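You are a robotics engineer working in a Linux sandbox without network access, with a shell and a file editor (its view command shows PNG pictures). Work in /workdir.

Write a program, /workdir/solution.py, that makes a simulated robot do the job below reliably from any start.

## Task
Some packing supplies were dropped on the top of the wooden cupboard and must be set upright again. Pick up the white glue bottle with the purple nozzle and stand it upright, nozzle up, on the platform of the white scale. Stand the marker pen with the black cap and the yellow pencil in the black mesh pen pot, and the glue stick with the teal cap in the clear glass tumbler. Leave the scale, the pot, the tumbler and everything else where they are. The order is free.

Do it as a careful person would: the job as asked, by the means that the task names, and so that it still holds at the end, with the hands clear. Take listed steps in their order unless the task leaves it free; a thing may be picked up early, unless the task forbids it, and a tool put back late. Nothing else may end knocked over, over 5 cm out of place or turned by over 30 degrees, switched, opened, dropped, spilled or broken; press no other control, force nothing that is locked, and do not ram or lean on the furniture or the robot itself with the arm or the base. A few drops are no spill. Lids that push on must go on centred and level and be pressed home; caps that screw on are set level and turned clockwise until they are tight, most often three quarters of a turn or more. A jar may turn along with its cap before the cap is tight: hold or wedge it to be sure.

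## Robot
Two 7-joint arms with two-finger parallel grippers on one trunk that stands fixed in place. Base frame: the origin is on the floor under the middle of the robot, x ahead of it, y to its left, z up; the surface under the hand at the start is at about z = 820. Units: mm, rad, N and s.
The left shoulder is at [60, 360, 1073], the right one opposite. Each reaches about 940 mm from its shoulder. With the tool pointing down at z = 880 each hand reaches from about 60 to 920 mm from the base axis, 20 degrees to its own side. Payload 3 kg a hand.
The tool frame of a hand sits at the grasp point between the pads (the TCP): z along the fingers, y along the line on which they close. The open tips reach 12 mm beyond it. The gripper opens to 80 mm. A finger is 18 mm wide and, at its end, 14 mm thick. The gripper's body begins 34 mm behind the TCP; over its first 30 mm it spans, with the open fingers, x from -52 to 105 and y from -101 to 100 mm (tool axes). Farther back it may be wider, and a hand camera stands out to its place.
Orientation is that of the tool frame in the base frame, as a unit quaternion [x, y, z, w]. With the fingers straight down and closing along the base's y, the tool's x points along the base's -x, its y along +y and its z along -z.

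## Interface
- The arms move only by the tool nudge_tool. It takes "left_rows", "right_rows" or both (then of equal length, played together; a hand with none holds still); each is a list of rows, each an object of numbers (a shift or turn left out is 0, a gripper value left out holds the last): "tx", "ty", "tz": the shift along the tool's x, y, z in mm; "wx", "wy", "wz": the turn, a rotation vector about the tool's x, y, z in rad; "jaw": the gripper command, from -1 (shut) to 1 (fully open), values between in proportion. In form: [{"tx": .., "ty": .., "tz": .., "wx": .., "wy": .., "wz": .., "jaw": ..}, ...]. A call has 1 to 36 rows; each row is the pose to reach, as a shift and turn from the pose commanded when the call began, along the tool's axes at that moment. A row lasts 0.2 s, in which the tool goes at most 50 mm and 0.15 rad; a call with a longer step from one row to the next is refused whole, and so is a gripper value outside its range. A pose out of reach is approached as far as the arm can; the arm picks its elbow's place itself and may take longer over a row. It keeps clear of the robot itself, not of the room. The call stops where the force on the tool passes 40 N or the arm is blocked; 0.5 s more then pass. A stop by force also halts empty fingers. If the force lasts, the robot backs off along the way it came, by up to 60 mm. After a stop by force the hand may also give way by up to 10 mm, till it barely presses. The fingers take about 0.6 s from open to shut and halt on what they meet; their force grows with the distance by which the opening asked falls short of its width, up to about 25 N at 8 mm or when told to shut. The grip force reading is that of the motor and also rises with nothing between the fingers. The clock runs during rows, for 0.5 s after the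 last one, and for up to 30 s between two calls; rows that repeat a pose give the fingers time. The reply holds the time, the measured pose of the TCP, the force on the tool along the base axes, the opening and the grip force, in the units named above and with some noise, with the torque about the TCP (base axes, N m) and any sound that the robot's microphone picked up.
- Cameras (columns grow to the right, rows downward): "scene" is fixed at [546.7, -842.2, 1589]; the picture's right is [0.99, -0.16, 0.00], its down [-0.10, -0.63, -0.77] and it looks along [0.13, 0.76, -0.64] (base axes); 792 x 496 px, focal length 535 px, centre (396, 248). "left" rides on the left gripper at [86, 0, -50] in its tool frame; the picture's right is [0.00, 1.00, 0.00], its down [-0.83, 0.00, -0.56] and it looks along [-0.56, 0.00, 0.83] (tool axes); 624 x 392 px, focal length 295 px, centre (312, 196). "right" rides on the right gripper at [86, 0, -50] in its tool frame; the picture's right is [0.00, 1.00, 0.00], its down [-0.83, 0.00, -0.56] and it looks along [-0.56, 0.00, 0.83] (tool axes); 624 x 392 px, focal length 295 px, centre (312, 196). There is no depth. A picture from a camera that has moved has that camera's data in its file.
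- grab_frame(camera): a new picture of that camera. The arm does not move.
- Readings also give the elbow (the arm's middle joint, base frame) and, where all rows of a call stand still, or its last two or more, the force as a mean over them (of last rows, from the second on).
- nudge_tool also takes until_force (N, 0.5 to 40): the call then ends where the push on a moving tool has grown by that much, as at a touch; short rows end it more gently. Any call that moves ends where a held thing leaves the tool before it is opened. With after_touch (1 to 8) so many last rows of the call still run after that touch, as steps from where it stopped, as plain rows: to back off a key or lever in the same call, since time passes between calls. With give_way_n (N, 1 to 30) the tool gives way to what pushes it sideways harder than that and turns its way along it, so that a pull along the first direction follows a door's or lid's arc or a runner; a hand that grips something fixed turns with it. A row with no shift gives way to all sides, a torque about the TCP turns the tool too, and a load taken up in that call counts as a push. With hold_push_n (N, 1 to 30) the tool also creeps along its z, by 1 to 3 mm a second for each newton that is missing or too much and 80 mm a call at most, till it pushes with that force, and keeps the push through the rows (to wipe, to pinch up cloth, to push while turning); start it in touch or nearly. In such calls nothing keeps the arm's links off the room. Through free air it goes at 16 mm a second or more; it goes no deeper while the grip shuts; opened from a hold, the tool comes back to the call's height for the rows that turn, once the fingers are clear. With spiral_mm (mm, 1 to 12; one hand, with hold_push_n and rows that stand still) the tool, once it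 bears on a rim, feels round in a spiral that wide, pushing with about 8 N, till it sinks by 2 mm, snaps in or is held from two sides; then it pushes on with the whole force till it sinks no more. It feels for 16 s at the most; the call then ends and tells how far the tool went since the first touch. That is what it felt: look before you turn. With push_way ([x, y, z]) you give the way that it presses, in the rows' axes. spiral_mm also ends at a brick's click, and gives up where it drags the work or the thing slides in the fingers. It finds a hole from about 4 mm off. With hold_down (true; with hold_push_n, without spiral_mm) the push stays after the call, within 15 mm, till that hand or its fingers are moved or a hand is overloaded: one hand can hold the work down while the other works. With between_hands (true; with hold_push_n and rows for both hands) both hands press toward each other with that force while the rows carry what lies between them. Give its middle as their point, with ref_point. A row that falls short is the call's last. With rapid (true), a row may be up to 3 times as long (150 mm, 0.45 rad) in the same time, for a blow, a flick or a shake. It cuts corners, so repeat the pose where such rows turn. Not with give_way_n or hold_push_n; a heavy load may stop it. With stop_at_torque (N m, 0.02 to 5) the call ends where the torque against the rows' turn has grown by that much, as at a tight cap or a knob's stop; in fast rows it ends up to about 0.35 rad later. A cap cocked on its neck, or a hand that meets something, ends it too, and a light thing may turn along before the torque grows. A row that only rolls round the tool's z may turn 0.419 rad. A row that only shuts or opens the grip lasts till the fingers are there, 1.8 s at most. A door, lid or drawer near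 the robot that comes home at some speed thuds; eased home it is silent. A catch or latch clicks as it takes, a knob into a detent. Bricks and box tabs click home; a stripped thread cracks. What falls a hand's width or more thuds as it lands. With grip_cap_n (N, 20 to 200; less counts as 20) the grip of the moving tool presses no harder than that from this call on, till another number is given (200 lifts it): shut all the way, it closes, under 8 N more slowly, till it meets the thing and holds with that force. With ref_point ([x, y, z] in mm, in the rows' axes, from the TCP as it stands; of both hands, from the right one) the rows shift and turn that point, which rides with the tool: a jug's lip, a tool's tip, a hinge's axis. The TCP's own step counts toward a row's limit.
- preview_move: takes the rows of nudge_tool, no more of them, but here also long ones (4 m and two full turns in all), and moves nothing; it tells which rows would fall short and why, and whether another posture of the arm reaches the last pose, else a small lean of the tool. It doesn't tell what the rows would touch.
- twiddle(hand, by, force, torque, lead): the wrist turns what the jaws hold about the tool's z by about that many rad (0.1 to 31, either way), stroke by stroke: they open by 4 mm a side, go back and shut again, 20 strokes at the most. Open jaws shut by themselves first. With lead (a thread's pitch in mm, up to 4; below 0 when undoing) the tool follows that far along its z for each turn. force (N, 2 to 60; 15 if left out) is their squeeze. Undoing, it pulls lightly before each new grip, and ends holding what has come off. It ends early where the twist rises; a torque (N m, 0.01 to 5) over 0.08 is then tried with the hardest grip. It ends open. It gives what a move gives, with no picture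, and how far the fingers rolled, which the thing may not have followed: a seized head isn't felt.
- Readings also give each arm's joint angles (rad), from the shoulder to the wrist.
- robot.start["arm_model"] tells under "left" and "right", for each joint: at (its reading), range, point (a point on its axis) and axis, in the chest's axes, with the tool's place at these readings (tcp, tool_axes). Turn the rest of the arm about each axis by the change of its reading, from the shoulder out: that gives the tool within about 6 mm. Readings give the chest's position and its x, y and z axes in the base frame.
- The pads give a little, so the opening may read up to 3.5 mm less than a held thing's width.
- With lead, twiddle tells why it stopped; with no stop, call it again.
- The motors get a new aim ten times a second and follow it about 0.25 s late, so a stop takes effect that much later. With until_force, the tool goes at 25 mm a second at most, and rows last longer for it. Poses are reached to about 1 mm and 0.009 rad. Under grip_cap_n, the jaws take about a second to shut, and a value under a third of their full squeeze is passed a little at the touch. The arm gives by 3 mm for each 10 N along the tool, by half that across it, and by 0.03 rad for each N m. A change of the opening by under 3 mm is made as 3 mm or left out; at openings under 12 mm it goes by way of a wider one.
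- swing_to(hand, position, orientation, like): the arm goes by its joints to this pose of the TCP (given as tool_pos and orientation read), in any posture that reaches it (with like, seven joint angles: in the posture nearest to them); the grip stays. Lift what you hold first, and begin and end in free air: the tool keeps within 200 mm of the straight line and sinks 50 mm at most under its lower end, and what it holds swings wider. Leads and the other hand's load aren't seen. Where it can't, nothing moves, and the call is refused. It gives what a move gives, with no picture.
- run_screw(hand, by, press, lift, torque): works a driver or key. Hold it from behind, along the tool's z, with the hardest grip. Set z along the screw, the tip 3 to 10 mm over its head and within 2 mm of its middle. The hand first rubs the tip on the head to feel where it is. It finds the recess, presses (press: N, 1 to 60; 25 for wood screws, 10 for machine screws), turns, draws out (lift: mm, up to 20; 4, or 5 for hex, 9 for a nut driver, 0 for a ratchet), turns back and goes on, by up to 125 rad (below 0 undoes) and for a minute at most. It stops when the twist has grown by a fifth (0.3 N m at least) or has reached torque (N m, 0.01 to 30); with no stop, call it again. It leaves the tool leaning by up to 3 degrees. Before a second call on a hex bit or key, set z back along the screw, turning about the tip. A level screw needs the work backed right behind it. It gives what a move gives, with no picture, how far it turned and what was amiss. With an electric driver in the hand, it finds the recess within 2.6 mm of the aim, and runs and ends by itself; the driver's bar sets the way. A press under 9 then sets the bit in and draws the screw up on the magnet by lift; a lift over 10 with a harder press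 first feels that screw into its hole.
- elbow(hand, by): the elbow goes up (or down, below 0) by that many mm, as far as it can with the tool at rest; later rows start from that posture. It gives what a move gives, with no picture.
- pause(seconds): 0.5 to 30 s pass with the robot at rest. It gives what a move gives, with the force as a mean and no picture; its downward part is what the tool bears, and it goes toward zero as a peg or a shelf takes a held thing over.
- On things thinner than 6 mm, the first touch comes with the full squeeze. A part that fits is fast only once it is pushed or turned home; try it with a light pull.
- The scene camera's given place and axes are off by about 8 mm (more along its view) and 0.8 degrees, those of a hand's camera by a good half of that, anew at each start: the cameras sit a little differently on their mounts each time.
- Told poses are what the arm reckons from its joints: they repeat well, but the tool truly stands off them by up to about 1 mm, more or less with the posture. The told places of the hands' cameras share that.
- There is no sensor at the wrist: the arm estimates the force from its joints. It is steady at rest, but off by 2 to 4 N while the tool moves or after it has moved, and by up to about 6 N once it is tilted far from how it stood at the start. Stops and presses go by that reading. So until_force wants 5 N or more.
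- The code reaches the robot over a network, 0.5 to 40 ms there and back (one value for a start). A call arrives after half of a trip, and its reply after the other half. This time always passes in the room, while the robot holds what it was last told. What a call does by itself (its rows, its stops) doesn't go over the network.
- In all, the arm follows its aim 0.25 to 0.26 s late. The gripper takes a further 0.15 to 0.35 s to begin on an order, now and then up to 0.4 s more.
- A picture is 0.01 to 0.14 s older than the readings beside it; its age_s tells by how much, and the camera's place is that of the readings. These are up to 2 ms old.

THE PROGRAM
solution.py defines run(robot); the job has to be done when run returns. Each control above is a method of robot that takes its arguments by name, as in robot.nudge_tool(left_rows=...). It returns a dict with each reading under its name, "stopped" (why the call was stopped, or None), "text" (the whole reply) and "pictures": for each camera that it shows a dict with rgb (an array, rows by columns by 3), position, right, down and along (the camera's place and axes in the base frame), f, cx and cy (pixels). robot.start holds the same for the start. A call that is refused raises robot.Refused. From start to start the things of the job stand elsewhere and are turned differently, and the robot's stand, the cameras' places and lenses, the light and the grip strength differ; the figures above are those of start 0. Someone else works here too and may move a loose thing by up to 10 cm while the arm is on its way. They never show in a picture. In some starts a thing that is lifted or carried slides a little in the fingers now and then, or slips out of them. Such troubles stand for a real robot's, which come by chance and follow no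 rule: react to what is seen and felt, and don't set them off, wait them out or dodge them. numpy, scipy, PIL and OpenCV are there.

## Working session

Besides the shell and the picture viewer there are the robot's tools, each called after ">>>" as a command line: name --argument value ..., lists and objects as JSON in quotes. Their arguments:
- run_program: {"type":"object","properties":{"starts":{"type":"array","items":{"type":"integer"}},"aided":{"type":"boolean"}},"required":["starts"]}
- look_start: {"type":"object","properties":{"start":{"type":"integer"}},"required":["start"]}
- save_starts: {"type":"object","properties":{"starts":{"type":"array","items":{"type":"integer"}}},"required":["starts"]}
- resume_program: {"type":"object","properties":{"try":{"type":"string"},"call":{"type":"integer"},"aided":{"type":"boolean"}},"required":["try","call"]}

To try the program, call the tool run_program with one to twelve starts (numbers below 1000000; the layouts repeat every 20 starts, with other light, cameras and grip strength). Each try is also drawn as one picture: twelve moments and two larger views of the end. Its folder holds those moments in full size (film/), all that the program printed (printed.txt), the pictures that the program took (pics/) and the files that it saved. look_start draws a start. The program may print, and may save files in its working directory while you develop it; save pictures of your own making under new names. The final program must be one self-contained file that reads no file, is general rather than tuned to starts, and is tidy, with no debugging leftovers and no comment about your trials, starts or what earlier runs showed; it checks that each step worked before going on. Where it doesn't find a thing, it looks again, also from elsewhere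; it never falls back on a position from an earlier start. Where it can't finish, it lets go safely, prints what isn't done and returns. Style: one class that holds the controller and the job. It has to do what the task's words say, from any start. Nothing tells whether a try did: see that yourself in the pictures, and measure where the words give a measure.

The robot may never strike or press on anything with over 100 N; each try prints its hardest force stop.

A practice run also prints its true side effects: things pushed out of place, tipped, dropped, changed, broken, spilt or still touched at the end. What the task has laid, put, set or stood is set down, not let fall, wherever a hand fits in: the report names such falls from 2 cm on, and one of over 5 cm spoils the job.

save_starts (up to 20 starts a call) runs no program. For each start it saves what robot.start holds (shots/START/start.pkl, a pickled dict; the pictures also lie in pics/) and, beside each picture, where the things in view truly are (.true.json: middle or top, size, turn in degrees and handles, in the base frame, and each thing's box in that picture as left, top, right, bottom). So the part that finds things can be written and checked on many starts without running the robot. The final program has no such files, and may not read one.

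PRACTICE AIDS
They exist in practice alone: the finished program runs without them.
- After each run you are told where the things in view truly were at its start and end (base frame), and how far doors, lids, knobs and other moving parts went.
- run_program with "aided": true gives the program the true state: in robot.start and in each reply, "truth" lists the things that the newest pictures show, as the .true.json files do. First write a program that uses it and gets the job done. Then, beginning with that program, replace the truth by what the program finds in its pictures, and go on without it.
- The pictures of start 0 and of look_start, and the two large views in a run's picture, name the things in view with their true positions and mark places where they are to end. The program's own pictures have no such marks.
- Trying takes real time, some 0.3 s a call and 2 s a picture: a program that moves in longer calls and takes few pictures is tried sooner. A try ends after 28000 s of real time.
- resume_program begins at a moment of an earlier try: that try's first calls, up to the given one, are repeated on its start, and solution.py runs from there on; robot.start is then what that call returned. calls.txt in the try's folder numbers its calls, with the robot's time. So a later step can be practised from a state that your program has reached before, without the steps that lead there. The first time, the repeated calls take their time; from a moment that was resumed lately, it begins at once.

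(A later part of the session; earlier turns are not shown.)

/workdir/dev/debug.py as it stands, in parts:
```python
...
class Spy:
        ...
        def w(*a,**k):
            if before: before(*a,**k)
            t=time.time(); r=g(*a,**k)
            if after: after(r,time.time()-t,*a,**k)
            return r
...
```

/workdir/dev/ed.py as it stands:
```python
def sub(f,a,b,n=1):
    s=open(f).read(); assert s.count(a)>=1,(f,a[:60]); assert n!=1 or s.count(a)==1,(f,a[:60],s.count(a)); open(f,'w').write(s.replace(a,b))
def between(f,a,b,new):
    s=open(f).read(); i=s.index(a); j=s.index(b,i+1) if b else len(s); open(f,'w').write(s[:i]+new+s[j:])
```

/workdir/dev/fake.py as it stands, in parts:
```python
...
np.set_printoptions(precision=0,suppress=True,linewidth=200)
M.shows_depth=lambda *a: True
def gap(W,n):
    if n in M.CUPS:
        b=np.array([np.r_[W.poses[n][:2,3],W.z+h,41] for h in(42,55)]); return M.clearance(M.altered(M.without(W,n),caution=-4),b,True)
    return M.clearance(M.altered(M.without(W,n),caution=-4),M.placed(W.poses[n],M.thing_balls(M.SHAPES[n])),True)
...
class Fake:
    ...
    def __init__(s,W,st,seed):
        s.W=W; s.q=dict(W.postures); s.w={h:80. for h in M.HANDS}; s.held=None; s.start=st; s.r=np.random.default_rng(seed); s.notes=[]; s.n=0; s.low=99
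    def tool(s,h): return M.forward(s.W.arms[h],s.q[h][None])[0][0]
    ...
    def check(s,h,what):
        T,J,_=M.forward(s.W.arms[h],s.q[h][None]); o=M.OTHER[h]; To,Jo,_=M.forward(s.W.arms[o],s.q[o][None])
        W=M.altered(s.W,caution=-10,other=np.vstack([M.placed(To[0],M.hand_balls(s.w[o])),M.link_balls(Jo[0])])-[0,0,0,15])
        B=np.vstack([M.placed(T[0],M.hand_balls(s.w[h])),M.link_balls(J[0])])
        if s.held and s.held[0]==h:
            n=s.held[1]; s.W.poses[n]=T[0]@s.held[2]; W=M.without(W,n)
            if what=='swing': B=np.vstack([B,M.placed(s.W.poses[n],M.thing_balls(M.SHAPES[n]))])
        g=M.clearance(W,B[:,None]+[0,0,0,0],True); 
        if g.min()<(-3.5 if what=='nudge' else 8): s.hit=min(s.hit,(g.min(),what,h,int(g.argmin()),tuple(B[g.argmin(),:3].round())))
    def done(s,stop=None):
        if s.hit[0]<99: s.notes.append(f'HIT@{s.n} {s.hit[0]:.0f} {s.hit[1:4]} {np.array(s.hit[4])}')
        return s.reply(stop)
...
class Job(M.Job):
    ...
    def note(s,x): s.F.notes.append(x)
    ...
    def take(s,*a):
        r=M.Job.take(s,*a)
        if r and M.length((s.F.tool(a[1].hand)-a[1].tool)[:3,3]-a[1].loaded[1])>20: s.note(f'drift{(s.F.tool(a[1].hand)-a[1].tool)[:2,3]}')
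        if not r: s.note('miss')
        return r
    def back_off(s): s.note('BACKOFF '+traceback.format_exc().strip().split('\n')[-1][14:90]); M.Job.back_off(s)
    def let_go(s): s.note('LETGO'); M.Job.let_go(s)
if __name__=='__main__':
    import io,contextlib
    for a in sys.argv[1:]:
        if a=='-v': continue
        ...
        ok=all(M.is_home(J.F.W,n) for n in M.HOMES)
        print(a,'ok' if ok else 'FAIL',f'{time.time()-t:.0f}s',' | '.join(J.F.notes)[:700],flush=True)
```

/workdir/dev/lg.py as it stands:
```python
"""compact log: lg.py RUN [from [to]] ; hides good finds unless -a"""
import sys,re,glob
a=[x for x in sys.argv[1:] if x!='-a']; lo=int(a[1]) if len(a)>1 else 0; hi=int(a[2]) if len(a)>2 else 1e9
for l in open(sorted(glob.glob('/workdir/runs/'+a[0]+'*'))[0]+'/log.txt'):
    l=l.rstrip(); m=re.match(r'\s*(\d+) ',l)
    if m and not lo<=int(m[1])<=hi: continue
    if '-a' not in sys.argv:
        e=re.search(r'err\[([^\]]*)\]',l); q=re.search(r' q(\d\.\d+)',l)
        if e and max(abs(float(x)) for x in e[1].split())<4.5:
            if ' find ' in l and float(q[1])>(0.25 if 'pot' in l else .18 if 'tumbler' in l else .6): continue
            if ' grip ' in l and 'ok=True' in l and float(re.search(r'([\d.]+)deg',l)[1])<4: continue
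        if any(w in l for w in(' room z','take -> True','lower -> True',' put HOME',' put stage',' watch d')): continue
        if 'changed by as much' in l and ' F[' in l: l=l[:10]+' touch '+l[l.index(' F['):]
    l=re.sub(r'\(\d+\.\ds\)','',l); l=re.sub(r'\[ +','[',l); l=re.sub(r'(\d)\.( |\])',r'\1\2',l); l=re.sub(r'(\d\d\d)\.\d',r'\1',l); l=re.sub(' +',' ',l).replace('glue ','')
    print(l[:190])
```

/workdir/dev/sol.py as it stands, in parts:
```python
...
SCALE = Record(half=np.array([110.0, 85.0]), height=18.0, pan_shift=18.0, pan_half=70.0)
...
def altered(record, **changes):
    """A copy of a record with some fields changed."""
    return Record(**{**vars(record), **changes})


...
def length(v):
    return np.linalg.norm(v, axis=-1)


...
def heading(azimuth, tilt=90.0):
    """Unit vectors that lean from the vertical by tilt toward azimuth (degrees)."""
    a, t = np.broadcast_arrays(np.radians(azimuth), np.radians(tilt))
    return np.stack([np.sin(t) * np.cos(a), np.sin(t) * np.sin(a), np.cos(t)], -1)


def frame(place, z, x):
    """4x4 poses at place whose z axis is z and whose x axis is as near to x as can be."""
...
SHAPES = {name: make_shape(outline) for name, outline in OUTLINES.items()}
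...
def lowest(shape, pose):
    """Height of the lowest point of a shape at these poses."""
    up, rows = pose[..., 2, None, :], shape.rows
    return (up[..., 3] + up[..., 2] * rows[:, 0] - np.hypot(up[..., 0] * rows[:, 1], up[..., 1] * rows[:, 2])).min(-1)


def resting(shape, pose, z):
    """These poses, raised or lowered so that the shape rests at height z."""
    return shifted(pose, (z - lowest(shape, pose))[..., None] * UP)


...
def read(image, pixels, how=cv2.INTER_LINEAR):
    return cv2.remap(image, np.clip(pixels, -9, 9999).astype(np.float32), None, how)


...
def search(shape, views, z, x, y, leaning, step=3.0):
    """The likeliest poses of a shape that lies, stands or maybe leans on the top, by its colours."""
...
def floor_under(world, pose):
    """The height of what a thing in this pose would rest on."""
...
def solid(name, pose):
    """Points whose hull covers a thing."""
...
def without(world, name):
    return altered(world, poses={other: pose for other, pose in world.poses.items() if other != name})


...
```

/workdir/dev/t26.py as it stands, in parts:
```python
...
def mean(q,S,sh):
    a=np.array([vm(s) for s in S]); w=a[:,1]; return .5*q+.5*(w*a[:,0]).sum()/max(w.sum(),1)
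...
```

View /workdir/view/a.png

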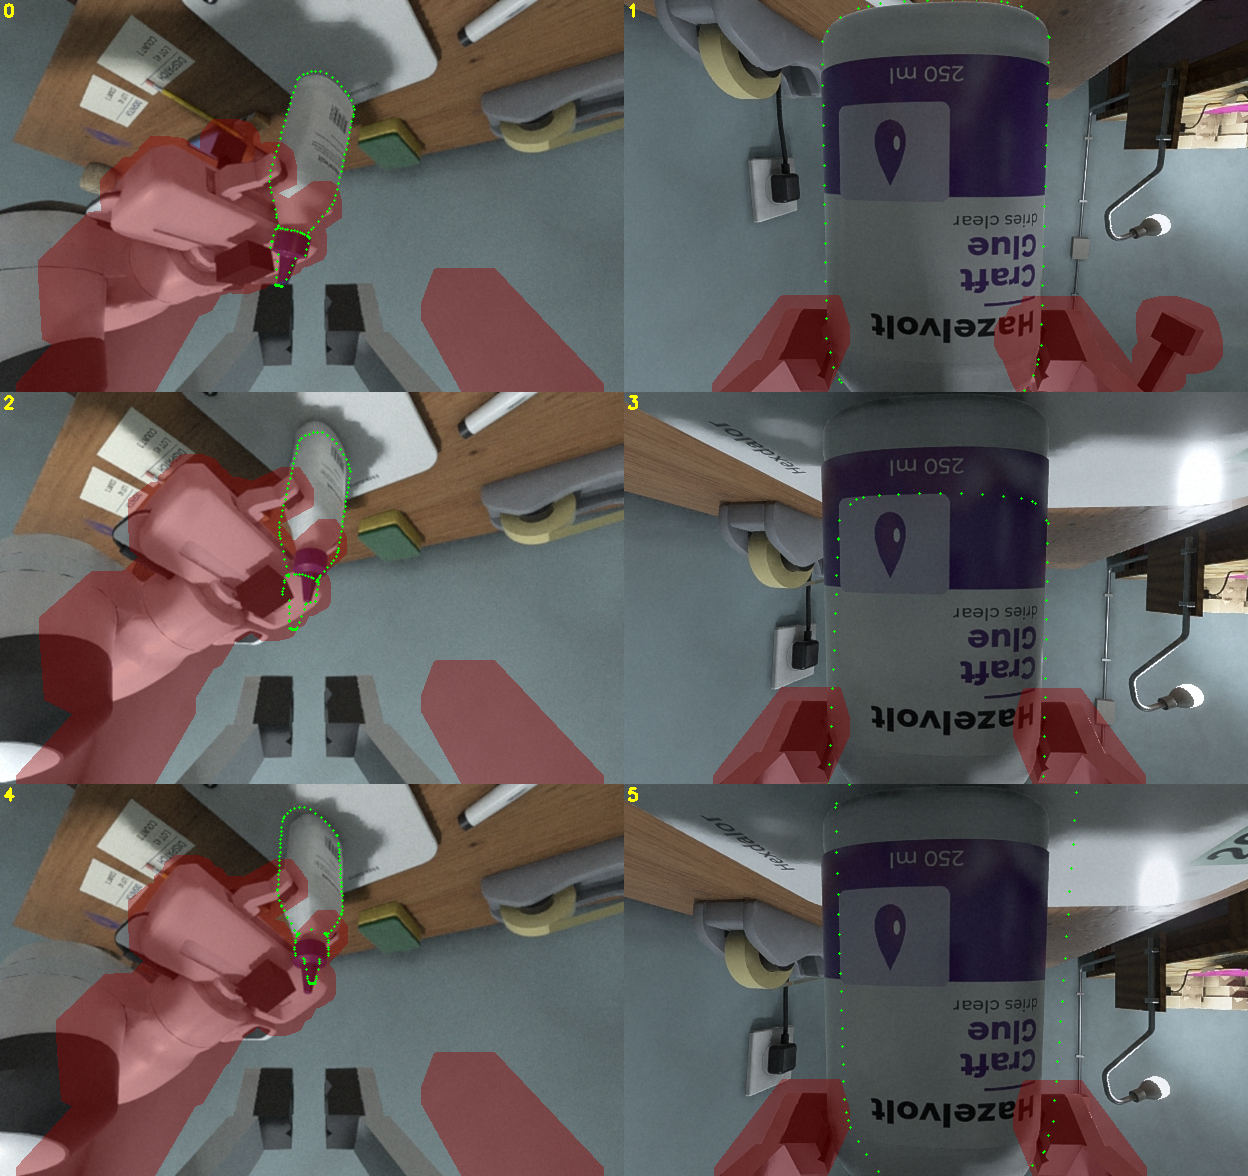

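```bash
cd /workdir/dev; python lg.py 025_start266 127 141 -a; sed -n '/^def edge_points/,/^def search/p' p1_vision.py | head -170
```

```text
127 226s INHAND [-3 -0.3 6.3] w62.6 g29.2 z974
127 232s take -> True w62.6 F[-0.7, -0.1, -2.6]
127 232s put HOME r s0 phi65 w66/80 g2.2 [t65 camv c7.3] @[713 249 926] 
130 236s INHAND [-2.8 0.2 8.8] w62.6 g29.7 z995
130 239s watch d284 el33 side0.79 
133 240s grip v[40, 41] ok=True q0.66 moved[0.5 0.8 -0.3] 0.1deg tilt0 err[-0.1 -3.1 1 ] tt2 w62.6 
133 240s find scale v[40, 41] q0.50 [698 249 820] t0 err[2 -0.5] tt0 
133 240s put HOME r s0 phi65 w66/80 g0.0 [t65 camv c5.5] @[713 249 926] 
136 248s stop[nudge_tool] hand): the force on the tool changed by as much as was asked; the commanded pose now lies on the row's line, as far along as the tool got F[2.7, 2.8, 0.7] z927
139 249s grip v[42, 43] ok=True q0.65 moved[0.6 3.5 -0.5] 2.2deg tilt2 err[0.9 0.7 0.4] tt1 w62.6 
139 249s lower -> True dz0.8
140 249s TRUE craft bottle moved [1 3 0] to [715, 255, 926] tilt 0
def edge_points(shape, pose, view):
    """Points of a shape's contour and colour borders in a view, their outward ways, the colours in and outside."""
    points, normals, eye = shape.points, shape.normals, (view.place - pose[:3, 3]) @ pose[:3, :3]
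    facing = (normals * unit(eye - points)).sum(-1)
    colours = np.broadcast_to(shape.colours[:, None], facing.shape)
    found = []
    for axis in (0, 1):
        after = np.roll(facing, -1, axis)
        cut = facing * after < 0
        cut[-1] &= axis == 1
        share = (facing[cut] / (facing[cut] - after[cut]))[:, None]
        spot, way = (a[cut] + share * (np.roll(a, -1, axis)[cut] - a[cut]) for a in (points, normals))
        found.append((spot, way, colours[cut], np.full(len(spot), PLAIN)))
    for ring in np.flatnonzero(np.diff(shape.colours)) + 1:
        spot = points[ring][facing[ring] > 0.3]
        found.append((spot, np.tile(UP, (len(spot), 1)), np.full(len(spot), shape.colours[ring - 1]),
                      np.full(len(spot), shape.colours[ring])))
    spot, way, inside, outside = (np.concatenate(part) for part in zip(*found))
    if not shape.round:  # The bottle's cap may hide its body.
        sights = spot + np.arange(8, 100, 8)[:, None, None] * unit(eye - spot)
        keep = (thing_gap(shape, np.eye(4), sights).min(0) > -1) & (length(eye - spot) > 35)
        spot, way, inside, outside = (a[keep] for a in (spot, way, inside, outside))
    return moved(pose, spot), way @ pose[:3, :3].T, inside, outside


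def find_edges(shape, pose, view, reach, known):
    """For each edge point in a view: how far off (mm) the picture has that edge, how clearly, and how clearly here."""
    spot, way, inside, outside = edge_points(shape, pose, view)
    if len(spot) < 4:
        return None
    at, sight = project(view, spot), unit(spot - view.place)
    keep = shown(view, at[None])[0] & (length(np.cross(way, sight)) > 0.3)
    if keep.sum() < 4:
        return None
    spot, way, inside, outside, at, sight = (a[keep] for a in (spot, way, inside, outside, at, sight))
    way = unit(way - sight * (way * sight).sum(1, keepdims=True))
    across = project(view, spot + way) - at
    zoom = np.minimum(length(across), 1.3)
    wide = max(int(reach * np.median(zoom)), 2)
    steps = np.arange(-wide - 3, wide + 4)
    line = at[:, None] + steps[:, None] * (across / zoom[:, None])[:, None]
    tones, there, each = read(view.tones, line) / TONE_UNIT, shown(view, line), np.arange(len(spot))
    step = (tones[:, :-6] + tones[:, 1:-5] + tones[:, 2:-4] - tones[:, 4:-2] - tones[:, 5:-1] - tones[:, 6:]) / 3
    plain = np.tanh(length(step[..., LIGHT:] / (0.5, 0.35, 0.35)))
    classed = (step[each, :, inside] - step[each, :, outside]) / np.where(outside == PLAIN, 1, 2)[:, None]
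    if known:
        neutral, beside = (inside <= BLACK)[:, None], (outside <= BLACK)[:, None]
        in_shade = np.where(neutral & beside, np.tanh(step[..., LIGHT] * (outside - inside)[:, None] / 0.6),
                            0.8 * step[..., GREY] * (1.0 * neutral - beside))
        classed = np.where(neutral | beside, np.maximum(classed, in_shade), classed)
    clarity = (0.6 * classed + 0.4 * plain) * there[:, :-6] * there[:, 6:]
    k = (clarity * (1 - 0.3 * (steps[3:-3] / wide) ** 2))[:, 1:-1].argmax(1) + 1
    off = k - wide + np.clip(summit(clarity[each, k - 1], clarity[each, k], clarity[each, k + 1]), -0.5, 0.5)
    blending = tones[each, :, inside][:, [wide + 1, wide + 5]].min(1) * (inside <= BLACK) * (outside == PLAIN)
    here = np.maximum(clarity[:, wide - 1:wide + 2].max(1), 0.5 * blending)
    return spot, way, off / zoom, np.maximum(clarity[each, k], 0), zoom, here, inside


def pencil_ends(pose, views):
    """How well a pencil's ends suit this pose (1 at best): neither is yellow, and the eraser is pink."""
    ends = pose[:3, 3] + np.outer((-88, -84, -80, 67, 73, 79, 83), pose[:3, 2])[None]
    seen = np.array([shown(view, project(view, ends))[0] for view in views])
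    tones = np.array([read(view.tones, project(view, ends))[0] for view in views]) / TONE_UNIT
    yellow = (tones[..., YELLOW] * seen).sum(0) / (seen.sum(0) + 1e-6)
    pink = ramp(tones[..., RED] + tones[..., BLUE], 0.05, 0.25) * seen
    return 0.92 + 0.08 * pink[:, -2:].max() - yellow.mean()


def fit(shape, pose, views, freedom, known=False, reaches=REACHES):
    """Fits a shape's edges to the views. Each row of freedom is a likely error: a shift and a turn about its middle.

    Gives the pose and how well it fits (0 to 1). Of a thing known to be about there, less is asked."""
    state, pose = np.zeros(len(freedom)), pose.copy()
    for reach in reaches:
        edges = [e for e in (find_edges(shape, pose, view, reach, known) for view in views) if e]
        if not edges:
            return pose, 0.0
        spot, way, off, clarity, zoom, here, colour = (np.concatenate(part) for part in zip(*edges))
        source = np.repeat(np.arange(len(edges)), [len(e[0]) for e in edges])
        slope = np.hstack([way, np.cross(spot - pose[:3, 3], way)]) @ freedom.T
        change = np.zeros(len(freedom))
        for scale in (reach, reach / 2, reach / 3):
            weight = (clarity * zoom / (1 + ((off - slope @ change) / scale) ** 2)) ** 2
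            weight /= np.maximum(np.bincount(source, weight) / VIEW_WEIGHT, 1)[source]
            lhs = slope.T @ (slope * weight[:, None]) + np.eye(len(freedom))
            change = np.linalg.solve(lhs, slope.T @ (off * weight) - state)
        state, twist = state + change, change @ freedom
        pose[:3, 3] += twist[:3]
        pose[:3, :3] = turn(twist[3:]) @ pose[:3, :3]
    unseen, parts = 0.6 if known else 0.35, [colour == c for c in np.unique(shape.colours) if c != PLAIN]
    each = [np.average(here[part], weights=zoom[part]) if part.sum() > 3 else unseen for part in parts]
    quality = float(np.sqrt(max(min(each), 0) * max(each))) * min(len(spot) / 30, 1)
    return pose, quality * pencil_ends(pose, views) if shape is SHAPES["pencil"] else quality


def loose(shift=10.0, angle=0.2):
    """The freedom of a fit in which a thing may be off every way."""
    return np.diag([shift] * 3 + [angle] * 3)


def shows_depth(views, point):
    """Whether the views see a point from different sides."""
    views = [view for view in views if (np.abs(project(view, point) - view.mid) < view.mid + 20).all()]
    sights = [unit(point - view.place) for view in views]
    return len(sights) > 1 and length(np.ptp(sights, axis=0)) > 0.2


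def settle(shape, pose, views, z, known=False):
    """Fits a shape that lies or stands flat at height z. Other poses count if they are known or seen in depth."""
    deep = shows_depth(views, pose[:3, 3])
    pose, quality = fit(shape, pose, views, loose() if deep else loose(2, 0.02), known)
    tilt, low = tilt_of(pose[:3, 2]), lowest(shape, pose) - z
    if askew(pose) < 13 and -15 < low < (6 if known and not deep else 15):
        lying = 45 < tilt < 135
        axis = pose[:3, 2] * ((1, 1, 0) if lying else UP)
        across = pose[:3, 0] + 1e-6 if not lying else UP if abs(pose[2, 0]) > 0.7 else np.cross(UP, axis)
        flat, freedom = frame(pose[:3, 3], axis, across), loose(2, 0.1) if known and not deep else loose()
        again = fit(shape, resting(shape, flat, z), views, freedom[[0, 1, 5]], known, (8, 5, 4, 3, 3))
        if again[1] > quality - 0.12:
            return again
    return pose, quality * (1 if known else 0.9 if deep and low > -25 else 0.5)


def fit_evenly(shape, pose, views, freedom, reaches=REACHES):
    """Fits a known thing and rates the fit so that no view is outvoted; one that shows nothing counts as unsure."""
    pose, quality = fit(shape, pose, views, freedom, True, reaches)
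    edges = [e for e in (find_edges(shape, pose, view, 3, True) for view in views) if e]
    gains = [min(len(here) / 30, 1) * (np.average(here, weights=zoom) - 0.4) for *_, zoom, here, _ in edges]
    return pose, (quality + 0.4 + sum(gains) / len(views)) / 2


def fit_held(shape, pose, tool, views):
    """Fits a thing that may have slid or swung between the pads. A swing shows well only from the side."""
    (x, y, z), axis, arm = tool[:3, :3].T, pose[:3, 2], pose[:3, 3] - tool[:3, 3]
    spine = np.outer(np.linspace(-1, 1, 11), shape.half * UP)
    aside = any(share_shown(view, moved(pose, spine)) * abs(unit(pose[:3, 3] - view.place) @ y) > 0.25
                for view in views)
    shifts = (4 * axis, (4 if aside else 1.5) * np.cross(y, axis), y)
    turns = (0.02 * x, (0.15 if aside else 0.02) * y, 0.02 * z, 0.1 * axis)
    freedom = np.array([np.r_[way, 0, 0, 0] for way in shifts] + [np.r_[np.cross(way, arm), way] for way in turns])
    fits = [fit_evenly(shape, pose, views, loose(0.5, 0.005), (3, 3))]
    angles = (0, 12, -12, 25, -25, 40, -40) if aside or not shape.round else (0,)
    for angle, slides, enough in [(a, (0, -9, 9, -18, 18), 0.7) for a in angles] + [(0, (-27, 27, -36, 36), 0.45)]:
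        swung = tool @ frame(np.zeros(3), heading(0, angle), (1, 0, 0)) @ np.linalg.inv(tool) @ pose
        if len(fits) > 1 and max(quality for _, quality in fits) >= enough:
            continue
        for slide in slides:
            there, quality = fit_evenly(shape, shifted(swung, slide * swung[:3, 2]), views, freedom)
            fits.append((there, quality - 0.1 * ramp(length(moved(there - pose, spine)).max(), 2, 15)))
    return max(fits, key=lambda fitted: fitted[1])


def rim_scores(views, cup, z, x, y, step=1.25):
    """Over a grid of middles: how much of the thin dark ring of a cup's rim shows there."""
    grid = level_grid(z + cup.height - 0.7, step, (x[0] - 50, x[1] + 50), (y[0] - 50, y[1] + 50))
    ways = heading(np.arange(0, 180, 22.5))[:, :2]
    total, mass, score = np.zeros((len(ways),) + grid.shape[:2], np.float32), 0, 0
    for view in views:
        weight = cv2.erode(covered(view, grid), np.ones((9, 9), np.uint8)) * nearness(view, grid)
        light = draped(view, tones_of(view, LIGHT), grid, cv2.INTER_CUBIC)
        for ridge, way in zip(total, ways * (2 + cup.wall) / step):
            ridge += weight * np.clip((np.minimum(slid(light, way), slid(light, -way)) - light) / 0.2, 0, 1)
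        mass += weight
    total /= mass + 0.02
    for k, way in enumerate(heading(np.arange(0, 360, 7.5))[:, :2] / step):
        ridge = total[round(k / 3) % len(ways)]
        score = score + slid(ridge, way * cup.radius) - slid(ridge, way * (cup.radius + 8))
    return grid, score / 48
```

```bash
cd /workdir/dev; sed -n '/^def classify/,/^def [a-bd-z]/p' p1_vision.py | head -60; sed -n '/^def fit_evenly/,/^def fit_held/p' p1_vision.py
```

```text
def classify(view, cast):
    """Gives a view its tones: how well each pixel fits each colour class, then its light and its tint."""
    log = logarithm(view)
    light, (red, blue) = log[..., 1], np.moveaxis(tint(log) - cast.astype(np.float32), -1, 0)
    wood = ramp(np.hypot(red - 0.27, blue + 0.3), 0.3, 0.12)
    grey = ramp(np.hypot(red + 0.01, blue), 0.3, 0.12)
    over = light - nearby_mean(light, wood * view.clear)
    layers = (grey * ramp(over, -0.05, 0.3), grey * ramp(over, 0.1, -0.25),
              ramp(blue, 0.12, 0.35) * ramp(red, 0, 0.12), ramp(red, -0.17, -0.4) * ramp(np.abs(blue), 0.25, 0.12),
              ramp(blue + 0.5 * red, -0.3, -0.6) * ramp(red, -0.15, -0.02), wood, 0 * wood, grey, light, red, blue)
    view.tones = np.stack([np.rint(layer * TONE_UNIT).astype(np.int16) for layer in layers], -1)


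def tones_of(view, which):
def fit_evenly(shape, pose, views, freedom, reaches=REACHES):
    """Fits a known thing and rates the fit so that no view is outvoted; one that shows nothing counts as unsure."""
    pose, quality = fit(shape, pose, views, freedom, True, reaches)
    edges = [e for e in (find_edges(shape, pose, view, 3, True) for view in views) if e]
    gains = [min(len(here) / 30, 1) * (np.average(here, weights=zoom) - 0.4) for *_, zoom, here, _ in edges]
    return pose, (quality + 0.4 + sum(gains) / len(views)) / 2


def fit_held(shape, pose, tool, views):
```

```bash
cd /workdir/dev; python - <<'E'
from ed import *
f='fake.py'
sub(f,"s.notes=[]; s.n=0; s.low=99","s.notes=[]; s.n=0; s.low=99; s.path=[]; s.slip=SLIP")
sub(f,"M.shows_depth=lambda","import os; SLIP=float(os.environ.get('SLIP',0))\nM.shows_depth=lambda")
sub(f,"n=s.held[1]; s.W.poses[n]=T[0]@s.held[2]; W=M.without(W,n)","n=s.held[1]; s.W.poses[n]=T[0]@s.held[2]; W=M.without(W,n); s.path.append(s.W.poses[n])")
sub(f,"""    def done(s,stop=None):
""","""    def drop(s):
        h,n,_=s.held; S=M.SHAPES[n]; r=s.r; P=s.path[r.integers(len(s.path))]; keep=s.W.poses[n]; sc=s.W.poses['scale']
        if s.path[-1][2,3]<s.path[0][2,3]-5 and M.length((s.path[-1]-s.path[0])[:2,3])<5: return
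        for k in range(400):
            a=np.degrees(np.arctan2(P[1,2],P[0,2]))+r.normal()*(15+k/4) if abs(P[2,2])<.8 else r.uniform(0,360); A=M.heading(a)
            p=P[:3,3]+np.r_[r.normal(size=2)*(15+k/4),0]+S.round*r.normal()*30*np.cross(M.UP,A)
            Q=M.frame(p,A,np.cross(M.UP,A)); Q=s.W.poses[n]=M.resting(S,Q,M.floor_under(M.altered(s.W,poses={'scale':sc}),Q))
            off=(np.abs((M.solid(n,Q)-sc[:3,3])@sc[:3,:2])-M.SCALE.half).max(1); on=M.lowest(S,Q)>s.W.z+9
            cup=min(M.length((Q-s.W.poses[c])[:2,3]) for c in M.CUPS)<45
            if gap(s.W,n)>-1 and not cup and (np.mean(off<0)>.7 if on else off.min()>0) and Q[0,3]>s.W.x[0]+10:
                s.held=None; s.w[h]=0; s.notes.append(f'SLIP{Q[:2,3]}a{a%360:.0f}'+'S'*int(on)); return
        s.W.poses[n]=keep
    def done(s,stop=None):
        if s.held and s.path and s.r.random()<s.slip: s.drop()
        s.path=[]
""")
sub(f,"def back_off(s): s.note('BACKOFF '+traceback.format_exc().strip().split('\\n')[-1][14:90]); M.Job.back_off(s)","def back_off(s):\n        t=traceback.format_exc().strip().split('\\n')[-1]\n        if 'slipped' not in t: s.note('BACKOFF '+t[14:90])\n        M.Job.back_off(s)")
sub(f,"if r and M.length((s.F.tool","if 0 and r and M.length((s.F.tool")
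sub(f,"        print(a,'ok' if ok","        if not ok and SLIP: import pickle; pickle.dump(J.world,open(f'/tmp/fail_{a}.pkl','wb'))\n        print(a,'ok' if ok")
E
export OMP_NUM_THREADS=1 OPENBLAS_NUM_THREADS=1 SLIP=0.13; (seq 100 179 | sed 's/^/L/') | timeout 3000 xargs -P 2 -n 5 python fake.py > slip1.txt 2>&1; grep -c " ok " slip1.txt; grep -v " ok " slip1.txt | cut -c1-600
```

```text
Still running in the background as job /tmp/bash_jobs.1000/6147b3af6ec8 (pid 32231).
```

```bash
cd /workdir/dev; cmp ../solution.py bak/sol_023.py && echo "solution = sol_023"; wc -l slip1.txt; ls /tmp/bash_jobs.1000/6147b3af6ec8; grep -c " ok " slip1.txt; grep -o SLIP slip1.txt | wc -l; grep -v " ok " slip1.txt | cut -c1-600
```

```text
solution = sol_023
80 slip1.txt
pid
rc
stderr
stdout
waiter
41
336
L100 FAIL 61s  stick:l6s |  stick:r2H | SLIP[ 857. -344.]a255 | NONE glue stick [ 857. -345.  833.] | bottle:r32H | HIT@49 8 ('swing', 'right', 69) [ 711. -346.  882.] | marker:l4s | SLIP[742. 501.]a184 | marker:l4s | SLIP[783. 109.]a154 | marker:l8s | marker:r4H | pencil:r3H | NONE glue stick [ 857. -343.  833.] | NONE glue stick [ 857. -343.  833.]
L107 FAIL 103s  stick:l8s | SLIP[905. 559.]a105 | NONE glue stick [905. 559. 833.] | bottle:r7s | bottle:l3H | marker:l3H | SLIP[ 766. -224.]a190 | NONE marker [ 766. -224.  829.] | pencil:r3H | NONE glue stick [905. 559. 833.] | NONE marker [ 767. -224.  829.] | NONE glue stick [905. 559. 833.] | NONE marker [ 767. -224.  829.]
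L109 FAIL 43s  stick:l8s | SLIP[845. 531.]a275 | NONE glue stick [845. 532. 833.] | bottle:r4s | bottle:l2H | marker:l4H | pencil:r3H | NONE glue stick [845. 532. 833.] | NONE glue stick [845. 532. 833.]
L104 FAIL 92s  stick:l1s | SLIP[694. -61.]a194 |  stick:r10H | SLIP[ 804. -216.]a179 | NONE glue stick [ 804. -216.  833.] | bottle:r8s | bottle:l2H | marker:l3s | SLIP[648.  75.]a157 | marker:r3H | SLIP[682. 102.]a145 | marker:r4H | pencil:r2H | SLIP[ 913. -186.]a172 | NONE pencil [ 912. -187.  824.] | NONE glue stick [ 806. -216.  833.] | NONE pencil [ 911. -186.  824.] | NONE glue stick [ 804. -216.  833.] | NONE pencil [ 912. -185.  824.]
L115 FAIL 72s  stick:l2s | SLIP[664.  -1.]a124 |  stick:r11H | bottle:r7s | bottle:l3H | marker:l2s | marker:r4H | pencil:r4H | SLIP[ 885. -400.]a63 | NONE pencil [ 885. -401.  824.] | NONE pencil [ 884. -400.  824.] | NONE pencil [ 885. -399.  824.]
L117 FAIL 108s  stick:l5s | SLIP[876. 296.]a343 |  stick:l11sc-17 | HIT@30 -4 ('nudge', 'left', 36) [887. 385. 881.] |  stick:r6H | bottle:r4H | marker:l4H | SLIP[796.  87.]a344 | marker:l9s | SLIP[826. 154.]a359 | NONE marker [826. 155. 830.] | pencil:r3H | SLIP[705. -18.]a191 | pencil:r3H | NONE marker [826. 155. 830.] | NONE marker [826. 155. 830.]
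L119 FAIL 97s  stick:l1s | SLIP[726. 124.]a10 |  stick:l13s | SLIP[ 765. -143.]a175 |  stick:r5H | SLIP[ 793. -148.]a195 |  stick:r9H | bottle:r6s | bottle:l5H | marker:l2s | SLIP[795. 119.]a166 | marker:r10H | SLIP[927. -25.]a92 | NONE marker [927. -24. 828.] | pencil:r3H | SLIP[ 881. -301.]a149 | NONE pencil [ 882. -300.  823.] | NONE marker [927. -24. 828.] | NONE pencil [ 882. -302.  823.] | NONE marker [927. -24. 828.] | NONE pencil [ 881. -301.  823.]
L120 FAIL 136s  stick:l6s | SLIP[781. 520.]a322 |  stick:l11sc-17 | BACKOFF the left arm found no way there |  stick:l15sc-17 | SLIP[815. 550.]a330 | NONE glue stick [815. 550. 833.] | bottle:r31H | HIT@49 7 ('swing', 'right', 69) [ 711. -347.  883.] | SLIP[706. 238.]a316S | bottle:l2s | bottle:l3H | SLIP[674. 379.]a356 | bottle:l14H | SLIP[707. 378.]a349 | bottle:l10s | bottle:l3H | SLIP[644. 428.]a67 | bottle:l2H | marker:l5s | marker:r3H | SLIP[ 917. -222.]a299 | NONE marker [ 916. -223.  829.] | pencil:r3H | NONE glue stick [815. 550. 833.] | NONE marker [ 917. -222.  829.] | NONE glue sti
L127 FAIL 44s  stick:l10s | SLIP[904. 232.]a293 | NONE glue stick [903. 233. 833.] | bottle:r7s | bottle:l3H | marker:l3H | SLIP[689. 550.]a129 | marker:l3H | pencil:l3H | NONE glue stick [903. 233. 833.] | NONE glue stick [903. 233. 833.]
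L121 FAIL 106s  stick:l2s | SLIP[706. 122.]a12 |  stick:l8s | SLIP[661.  65.]a159 |  stick:r8H | SLIP[ 854. -217.]a17 | NONE glue stick [ 853. -216.  833.] | bottle:r7H | marker:l3H | SLIP[ 651. -298.]a108 | marker:r11s | marker:r5H | SLIP[ 710. -216.]a352 | NONE marker [ 711. -216.  830.] | pencil:r3H | NONE glue stick [ 854. -217.  833.] | NONE marker [ 710. -217.  830.] | NONE glue stick [ 854. -217.  833.] | NONE marker [ 710. -216.  830.]
L128 FAIL 75s  stick:l3H | SLIP[824.   6.]a348 |  stick:l12sc-17 | SLIP[718. -16.]a260 |  stick:r15H | bottle:r23s | bottle:l2H | marker:l3s | marker:r3H | SLIP[ 867. -279.]a12 | NONE marker [ 867. -279.  829.] | pencil:r3H | NONE marker [ 867. -279.  829.] | NONE marker [ 865. -280.  829.]
L122 FAIL 77s  stick:l3s | SLIP[732. 505.]a209 |  stick:l7s |  stick:r8H | SLIP[ 764. -288.]a294 | NONE glue stick [ 763. -289.  834.] | bottle:r11s | bottle:l3H | marker:l3s | SLIP[682.  88.]a221 | marker:r3H | pencil:r3H | SLIP[ 789. -165.]a345 | pencil:r15sc-3 | pencil:r4H | NONE glue stick [ 762. -287.  834.] | NONE glue stick [ 764. -288.  834.]
L129 FAIL 52s  stick:l8s |  stick:r4H | SLIP[ 918. -195.]a22 | NONE glue stick [ 918. -195.  833.] | bottle:r4s | SLIP[743. -62.]a247 | bottle:l12H | SLIP[676.  83.]a264 | bottle:l2s | bottle:l3H | marker:l4H | pencil:r3H | NONE glue stick [ 917. -196.  833.] | NONE glue stick [ 918. -195.  833.]
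L123 FAIL 42s  stick:l2s |  stick:r4H | SLIP[ 897. -297.]a113 | NONE glue stick [ 896. -297.  833.] | bottle:r8s | bottle:l4H | SLIP[803. 341.]a272S | bottle:l3H | marker:l2s | marker:r3H | pencil:r3H | NONE glue stick [ 895. -298.  833.] | NONE glue stick [ 897. -298.  833.]
L124 FAIL 59s  stick:l1s | SLIP[705. 482.]a340 |  stick:l2s |  stick:r9H | SLIP[ 808. -226.]a175 | NONE glue stick [ 808. -226.  833.] | bottle:r7s | bottle:l2H | SLIP[712. 238.]a37S | bottle:l3H | marker:l3s | SLIP[671. 273.]a147S | marker:l5s | marker:r3H | SLIP[ 625. -191.]a146 | marker:r3H | pencil:r3H | NONE glue stick [ 806. -226.  833.] | NONE glue stick [ 808. -225.  833.]
L130 FAIL 91s bottle:r6H | SLIP[828.  74.]a200 | bottle:l13H |  stick:l2s |  stick:r2H | SLIP[687.  -2.]a181 |  stick:r10H | marker:l2s | marker:l3H | SLIP[680. 188.]a191 | marker:l8H | pencil:r4H | SLIP[745.  69.]a168 | pencil:r4H | SLIP[ 744. -128.]a10 | pencil:r15s | SLIP[775. -97.]a14 | NONE pencil [775. -98. 824.] | NONE pencil [776. -98. 824.] | NONE pencil [776. -96. 824.]
L135 FAIL 120s  stick:l2s |  stick:r3H | SLIP[ 795. -311.]a75 |  stick:r6s | SLIP[ 813. -305.]a49 |  stick:r11s | SLIP[ 837. -307.]a57 | NONE glue stick [ 838. -306.  833.] | bottle:r7s | bottle:l3H | marker:l2s | marker:r4H | SLIP[ 825. -184.]a129 | marker:r8Hc-17 | SLIP[ 889. -282.]a77 | NONE marker [ 889. -282.  829.] | pencil:r3H | SLIP[ 886. -379.]a248 | NONE pencil [ 885. -379.  824.] | NONE glue stick [ 838. -306.  833.] | NONE marker [ 889. -282.  829.] | NONE pencil [ 886. -379.  824.] | NONE glue stick [ 837. -306.  833.] | NONE marker [ 891. -282.  829.] | NONE pencil [ 886. -379.  
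L136 FAIL 97s aim l [964. 289. 870.] |  stick:l11sc-10 | SLIP[ 682. -141.]a215 |  stick:r10H | bottle:r11s | SLIP[ 685. -406.]a195 | bottle:r4H | SLIP[ 707. -131.]a271 | bottle:r3s | bottle:r2H | marker:l2s | SLIP[700. 266.]a166 | marker:l2s | marker:r4H | SLIP[679. 289.]a188 | marker:r5H | SLIP[ 812. -435.]a337 | NONE marker [ 812. -434.  830.] | pencil:r3H | SLIP[ 716. -199.]a190 | pencil:r3H | NONE marker [ 811. -434.  830.] | NONE marker [ 811. -435.  830.]
L137 FAIL 52s  stick:l5s |  stick:r4H | SLIP[705. 148.]a0 | NONE glue stick [704. 147. 834.] | bottle:r5H | SLIP[ 765. -316.]a141 | bottle:r3s | bottle:r3H | marker:l5H | SLIP[727. 433.]a115 | marker:l3H | pencil:r3H | NONE glue stick [704. 147. 834.] | NONE glue stick [704. 147. 834.]
L134 FAIL 119s  stick:l8s | SLIP[976. 340.]a281 | NONE glue stick [976. 341. 833.] | bottle:r6s | bottle:l3H | SLIP[692. 209.]a325S | bottle:l2s | bottle:l3H | SLIP[718. 237.]a313S | bottle:l2s | bottle:l3H | marker:l2s | SLIP[688. 205.]a129S | marker:r9s | SLIP[704. 104.]a134 | marker:l3s | marker:r4H | SLIP[ 749. -162.]a69 | NONE marker [ 750. -160.  830.] | pencil:r3H | NONE glue stick [976. 341. 833.] | NONE marker [ 749. -161.  830.] | NONE glue stick [976. 341. 833.] | NONE marker [ 749. -161.  830.]
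L142 FAIL 84s  stick:l3s | SLIP[666. -56.]a309 |  stick:r5s |  stick:r2H | SLIP[ 846. -418.]a68 | NONE glue stick [ 847. -418.  834.] | bottle:r12s | SLIP[688. -50.]a37 | bottle:l5H | marker:l3s | marker:r3H | SLIP[676.  65.]a221 | marker:r5H | pencil:r3H | SLIP[ 719. -242.]a127 | pencil:r4H | SLIP[ 715. -253.]a142 | pencil:r4H | NONE glue stick [ 846. -419.  834.] | NONE glue stick [ 846. -418.  834.]
L145 FAIL 110s  stick:l4s |  stick:r4H | SLIP[1015. -416.]a77 | NONE glue stick [1016. -415.  832.] | bottle:r10H | SLIP[ 759. -422.]a85 | bottle:r6H | SLIP[ 772. -387.]a89 | bottle:r5s | SLIP[737.  32.]a30 | bottle:l4H | SLIP[712.  34.]a39 | bottle:l2H | SLIP[696.  71.]a6 | bottle:l11H | marker:l2s | marker:r3H | SLIP[ 845. -255.]a133 | marker:r12H | SLIP[ 882. -367.]a227 | NONE marker [ 883. -367.  828.] | pencil:r3H | NONE glue stick [1017. -416.  832.] | NONE marker [ 881. -367.  828.] | NONE glue stick [1015. -416.  832.] | NONE marker [ 882. -369.  828.]
L146 FAIL 43s  stick:l2s | SLIP[692. -53.]a326 |  stick:r4s |  stick:r5H | SLIP[ 695. -123.]a157 |  stick:r4H | SLIP[ 852. -385.]a74 | NONE glue stick [ 853. -385.  832.] | bottle:r10H | SLIP[ 715. -359.]a99 | bottle:r30H | marker:l5s | marker:r3H | pencil:r3H | SLIP[708.  11.]a197 | pencil:r2H | NONE glue stick [ 853. -386.  832.] | NONE glue stick [ 853. -384.  832.]
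L144 FAIL 61s  stick:l1s |  stick:r2H | bottle:r6s | bottle:l2H | marker:l3s | SLIP[697. 249.]a130S | marker:l8s | marker:r4H | pencil:r3H | SLIP[ 852. -265.]a95 | NONE pencil [ 852. -265.  824.] | NONE pencil [ 852. -264.  824.] | NONE pencil [ 851. -265.  824.]
L150 FAIL 76s bottle:r6H |  stick:l2s |  stick:r2H | SLIP[ 734. -391.]a204 | NONE glue stick [ 734. -390.  832.] | marker:l2s | marker:l3H | SLIP[ 685. -108.]a66 | marker:r11H | pencil:r3H | NONE glue stick [ 736. -391.  832.] | NONE glue stick [ 733. -390.  832.]
L151 FAIL 76s bottle:r3s | SLIP[ 674. -290.]a106 | bottle:r10s | SLIP[ 653. -266.]a117 | bottle:r13s | bottle:l3H |  stick:l5H | SLIP[817. 491.]a232 |  stick:l7s |  stick:r5H | marker:l2s | SLIP[548. 428.]a251 | marker:r8H | pencil:r3H | SLIP[ 810. -139.]a72 | NONE pencil [ 809. -139.  825.] | NONE pencil [ 810. -140.  825.] | NONE pencil [ 810. -139.  825.]
L157 FAIL 77s  stick:l5s | SLIP[899. 283.]a31 |  stick:l15sc-10 |  stick:r6H | SLIP[687.  66.]a200 |  stick:r5H | SLIP[ 908. -307.]a222 |  stick:r14Hc-10 | SLIP[ 914. -273.]a180 |  stick:r5s |  stick:r4H | SLIP[717. 123.]a216 |  stick:r6H | SLIP[ 898. -347.]a108 | NONE glue stick [ 899. -348.  834.] | bottle:r5H | marker:l4H | SLIP[ 567. -235.]a71 | marker:r6H | SLIP[ 573. -264.]a66 | marker:r5s | marker:r4H | pencil:r3H | NONE glue stick [ 900. -346.  834.] | NONE glue stick [ 898. -346.  834.]
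L160 FAIL 76s  stick:l6s | SLIP[ 711. -175.]a280 |  stick:r4s |  stick:r2H | bottle:r32H | HIT@68 8 ('swing', 'right', 69) [ 711. -346.  882.] | SLIP[716. 240.]a233S | bottle:l3H | marker:l5s | marker:r4H | SLIP[ 686. -134.]a143 | marker:r3H | pencil:r3H | SLIP[ 875. -152.]a189 | NONE pencil [ 875. -151.  824.] | NONE pencil [ 876. -152.  824.] | NONE pencil [ 876. -152.  824.]
L159 FAIL 79s  stick:l1s |  stick:r3H | SLIP[767.  82.]a104 |  stick:l3s |  stick:r3H | SLIP[813. -58.]a171 |  stick:r9H | SLIP[820. -97.]a152 |  stick:r4H | SLIP[ 760. -224.]a173 |  stick:r6H | SLIP[ 799. -241.]a171 | NONE glue stick [ 798. -243.  832.] | bottle:r6s | bottle:l5H | marker:l2s | SLIP[782.  48.]a179 | marker:r4H | pencil:r3H | SLIP[795. -23.]a182 | pencil:r4H | NONE glue stick [ 800. -242.  832.] | NONE glue stick [ 799. -241.  832.]
L165 FAIL 98s  stick:l3s |  stick:r4H | SLIP[ 943. -271.]a296 | NONE glue stick [ 943. -271.  832.] | bottle:r10H | SLIP[752. -23.]a271 | bottle:r14H | marker:l2s | marker:r3H | SLIP[ 834. -201.]a154 | marker:r12Hc-3 | pencil:r3H | SLIP[772. -40.]a160 | pencil:r3H | SLIP[ 876. -235.]a122 | pencil:r14sc-3 | SLIP[ 853. -280.]a120 | pencil:r6H | NONE glue stick [ 944. -270.  832.] | NONE glue stick [ 943. -271.  832.]
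L166 FAIL 86s  stick:l2s | SLIP[635. -56.]a40 |  stick:l9s |  stick:r4H | SLIP[ 880. -263.]a185 |  stick:r7s | SLIP[688. -35.]a2 | NONE glue stick [687. -36. 832.] | bottle:r9H | marker:l5s | marker:r4H | SLIP[ 786. -187.]a136 | marker:r2s | SLIP[ 718. -252.]a90 | marker:r3H | pencil:r12sc-10 | pencil:r3H | SLIP[ 750. -391.]a101 | pencil:r9H | NONE glue stick [687. -36. 832.] | NONE glue stick [687. -36. 832.]
L163 FAIL 111s  stick:l2s | SLIP[814.  62.]a348 | NONE glue stick [815.  62. 833.] | bottle:r6s | bottle:l4H | marker:l3s | SLIP[812. 458.]a359 | NONE marker [813. 458. 829.] | pencil:r8H | SLIP[ 840. -110.]a233 | pencil:r14H |  stick:l4s |  stick:r5H | SLIP[1013. -327.]a70 | NONE glue stick [1012. -328.  833.] | NONE marker [813. 458. 829.] | NONE glue stick [1014. -328.  833.] | NONE marker [813. 458. 829.]
L164 FAIL 165s  stick:l1s |  stick:r2H | bottle:r7s | SLIP[723.  96.]a318 | bottle:l3s | SLIP[713. 143.]a14 | bottle:l4H | marker:l4s | marker:r3H | SLIP[ 859. -230.]a254 | NONE marker [ 859. -230.  829.] | pencil:r4H | SLIP[ 856. -172.]a78 | NONE pencil [ 855. -172.  824.] | NONE marker [ 858. -231.  829.] | NONE pencil [ 855. -173.  824.] | NONE marker [ 859. -231.  829.] | NONE pencil [ 855. -173.  824.]
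L168 FAIL 130s  stick:l4H | bottle:r23s | bottle:l2H | marker:l3s | SLIP[663. 475.]a11 | marker:l3s | marker:r3H | pencil:r4H | SLIP[793. -92.]a238 | pencil:r8H | SLIP[ 761. -185.]a246 | NONE pencil [ 761. -185.  824.] | NONE pencil [ 761. -184.  824.] | NONE pencil [ 761. -184.  824.]
L175 FAIL 81s  stick:l2s |  stick:r2H | bottle:r6s | bottle:l3H | SLIP[684. 171.]a270S | bottle:r4H | marker:l2s | SLIP[732.  76.]a190S | marker:r6H | SLIP[ 912. -446.]a341 | NONE marker [ 912. -444.  829.] | pencil:r3H | NONE marker [ 912. -445.  829.] | NONE marker [ 914. -444.  829.]
L176 FAIL 104s aim l [964. 288. 870.] |  stick:l11sc-10 | SLIP[902. 220.]a90 | NONE glue stick [902. 220. 833.] | bottle:r11s | bottle:r2H | marker:l2s | SLIP[667. 242.]a173 | marker:r4H | pencil:r3H | SLIP[ 696. -192.]a207 | pencil:r3H | NONE glue stick [902. 220. 833.] | NONE glue stick [902. 220. 833.]
L173 FAIL 161s  stick:l2s |  stick:r2H | bottle:r6s | bottle:l3H | SLIP[686. 157.]a44S | bottle:l2H | marker:r13H | SLIP[695. 343.]a195 | marker:l3s | marker:r4H | SLIP[ 901. -289.]a220 | NONE marker [ 902. -290.  829.] | pencil:r3H | SLIP[ 894. -420.]a144 | NONE pencil [ 894. -421.  824.] | NONE marker [ 901. -289.  829.] | NONE pencil [ 895. -420.  824.] | NONE marker [ 901. -290.  829.] | NONE pencil [ 895. -420.  824.]
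L177 FAIL 84s  stick:l5s | SLIP[844. 312.]a278 |  stick:l10s |  stick:r6H | SLIP[637.  84.]a213 |  stick:r6H | SLIP[704.  81.]a225 |  stick:r6H | SLIP[ 864. -231.]a101 | NONE glue stick [ 864. -231.  834.] | bottle:r5H | marker:l4H | SLIP[730.  46.]a313 | marker:l4s | SLIP[713. 388.]a19 | marker:l3H | pencil:l3H | SLIP[ 643. -161.]a8 | pencil:r7H | NONE glue stick [ 863. -231.  834.] | NONE glue stick [ 864. -232.  834.]
L174 FAIL 64s  stick:l8s | SLIP[960. 371.]a258 | NONE glue stick [960. 370. 833.] | bottle:r6s | bottle:l3H | marker:l4H | pencil:r3H | SLIP[713.  14.]a203 | pencil:r3H | NONE glue stick [960. 370. 833.] | NONE glue stick [960. 370. 833.]
```

```bash
cd /workdir/dev; python - <<'E'
import glob,re
for f in sorted(glob.glob('../runs/0[12]*/log.txt')):
    L=open(f).read().split('\n'); last=None
    for i,l in enumerate(L):
        m=re.search(r'PLAN (glue )?(\w+) c-?\d+: .*?@\[([^\]]*)\] -> (\w+) .*@\[([^\]]*)\]',l)
        if m: last=m
        if 'BACK OFF' in l and 'slipped' in l and last:
            kind='swing' if any('stop[swing' in x for x in L[i-3:i]) else 'nudge'
            nx=next((x for x in L[i:] if 'PLAN' in x),'')
            p=re.search(r'PLAN (glue )?(\w+) c(-?\d+): (NONE|.*?c([\d.]+)\] @\[([^\]]*)\])',nx)
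            r=lambda s:'%.0f,%.0f'%tuple(map(float,s.split()[:2]))
            print(f[8:11],f.split('start')[1][:-8],last[2],kind,r(last[3]),'>',r(last[5]),'|',p and (p[2],p[6] and r(p[6]),p[5]))
E
```

```text
010 1 bottle nudge 743,-363 > 712,250 | ('bottle', '746,-362', '6.3')
010 16 bottle nudge 605,-142 > 714,50 | ('bottle', '563,-149', '2.4')
010 16 bottle nudge 563,-149 > 714,50 | ('bottle', '554,-157', '2.4')
010 16 marker nudge 606,-119 > 781,-473 | ('pencil', '717,-210', '3.8')
010 8 marker nudge 609,-20 > 843,-226 | ('pencil', '720,40', '3.2')
011 8 marker nudge 691,-132 > 843,-227 | ('pencil', '720,40', '3.1')
012 43 stick nudge 900,506 > 806,-60 | ('stick', '896,504', '2.3')
012 43 marker nudge 766,-62 > 864,-151 | ('marker', '767,-66', '3.0')
012 44 stick nudge 706,179 > 784,-281 | ('stick', '707,181', '3.7')
012 44 marker nudge 664,-82 > 937,-253 | ('pencil', '718,40', '3.8')
012 46 marker nudge 763,426 > 668,-140 | ('marker', '755,433', '6.3')
012 46 marker nudge 755,433 > 668,-140 | ('marker', '764,433', '12.8')
012 47 marker swing 671,574 > 740,-182 | ('pencil', '768,91', '3.4')
014 52 stick nudge 668,-220 > 727,-361 | ('stick', '666,-219', '1.9')
014 54 pencil nudge 718,-10 > 835,-207 | ('pencil', '707,-0', '5.7')
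014 55 stick swing 670,-18 > 777,-416 | ('stick', None, None)
014 55 pencil nudge 719,-109 > 934,-417 | ('pencil', '706,-93', '3.3')
014 55 pencil swing 706,-93 > 934,-417 | ('pencil', '770,-152', '4.6')
014 59 stick nudge 804,21 > 772,-307 | ('stick', '803,21', '3.7')
015 68 marker nudge 622,460 > 666,120 | ('marker', '620,458', '2.3')
015 73 marker swing 611,386 > 943,-332 | ('marker', '755,264', '13.8')
015 74 pencil nudge 717,-11 > 813,-174 | ('pencil', '704,-6', '3.2')
017 120 stick nudge 796,546 > 708,140 | ('stick', '659,186', '1.9')
017 120 stick swing 659,186 > 708,-180 | ('stick', None, None)
017 120 marker nudge 782,466 > 688,-200 | ('marker', '776,462', '2.9')
017 126 stick swing 668,76 > 928,-392 | ('stick', '657,-119', '9.3')
017 126 bottle nudge 634,-303 > 714,252 | ('bottle', '631,-310', '2.7')
017 126 marker swing 666,-119 > 800,-381 | ('marker', '731,-35', '7.2')
017 126 pencil nudge 718,-8 > 812,-367 | None
017 131 pencil nudge 718,90 > 820,-224 | ('pencil', '714,95', '3.0')
018 143 marker swing 764,184 > 864,-151 | ('marker', '865,-148', '6.8')
018 143 stick nudge 806,-61 > 964,-265 | ('stick', '804,-60', '3.9')
018 154 marker nudge 619,505 > 668,80 | ('marker', '620,511', '2.2')
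018 155 marker nudge 668,0 > 943,-398 | ('marker', '673,8', '4.8')
018 155 pencil nudge 718,-109 > 938,-420 | ('pencil', '677,-100', '3.6')
019 168 stick nudge 773,466 > 677,-275 | ('stick', '772,469', '3.9')
019 171 pencil nudge 718,91 > 820,-220 | ('pencil', '699,104', '3.0')
019 171 pencil nudge 699,104 > 820,-220 | ('pencil', '698,104', '2.9')
022 220 marker nudge 665,-180 > 854,-244 | ('marker', '665,-181', '2.8')
023 241 stick swing 671,479 > 668,80 | ('stick', '778,206', '6.9')
023 241 stick nudge 778,206 > 668,80 | ('stick', '781,206', '6.8')
023 241 pencil nudge 719,-11 > 618,-268 | ('pencil', '714,-2', '3.8')
023 247 marker swing 671,574 > 740,-181 | ('marker', '753,500', '3.8')
023 248 bottle nudge 668,140 > 716,302 | ('bottle', '669,159', '3.6')
023 248 marker nudge 624,464 > 668,140 | ('marker', '686,466', '2.7')
023 248 marker swing 669,143 > 842,-224 | ('pencil', '719,42', '2.8')
023 251 pencil nudge 719,91 > 820,-220 | ('pencil', '701,110', '4.0')
025 266 marker nudge 669,-140 > 800,-381 | ('marker', '663,-137', '3.3')
```

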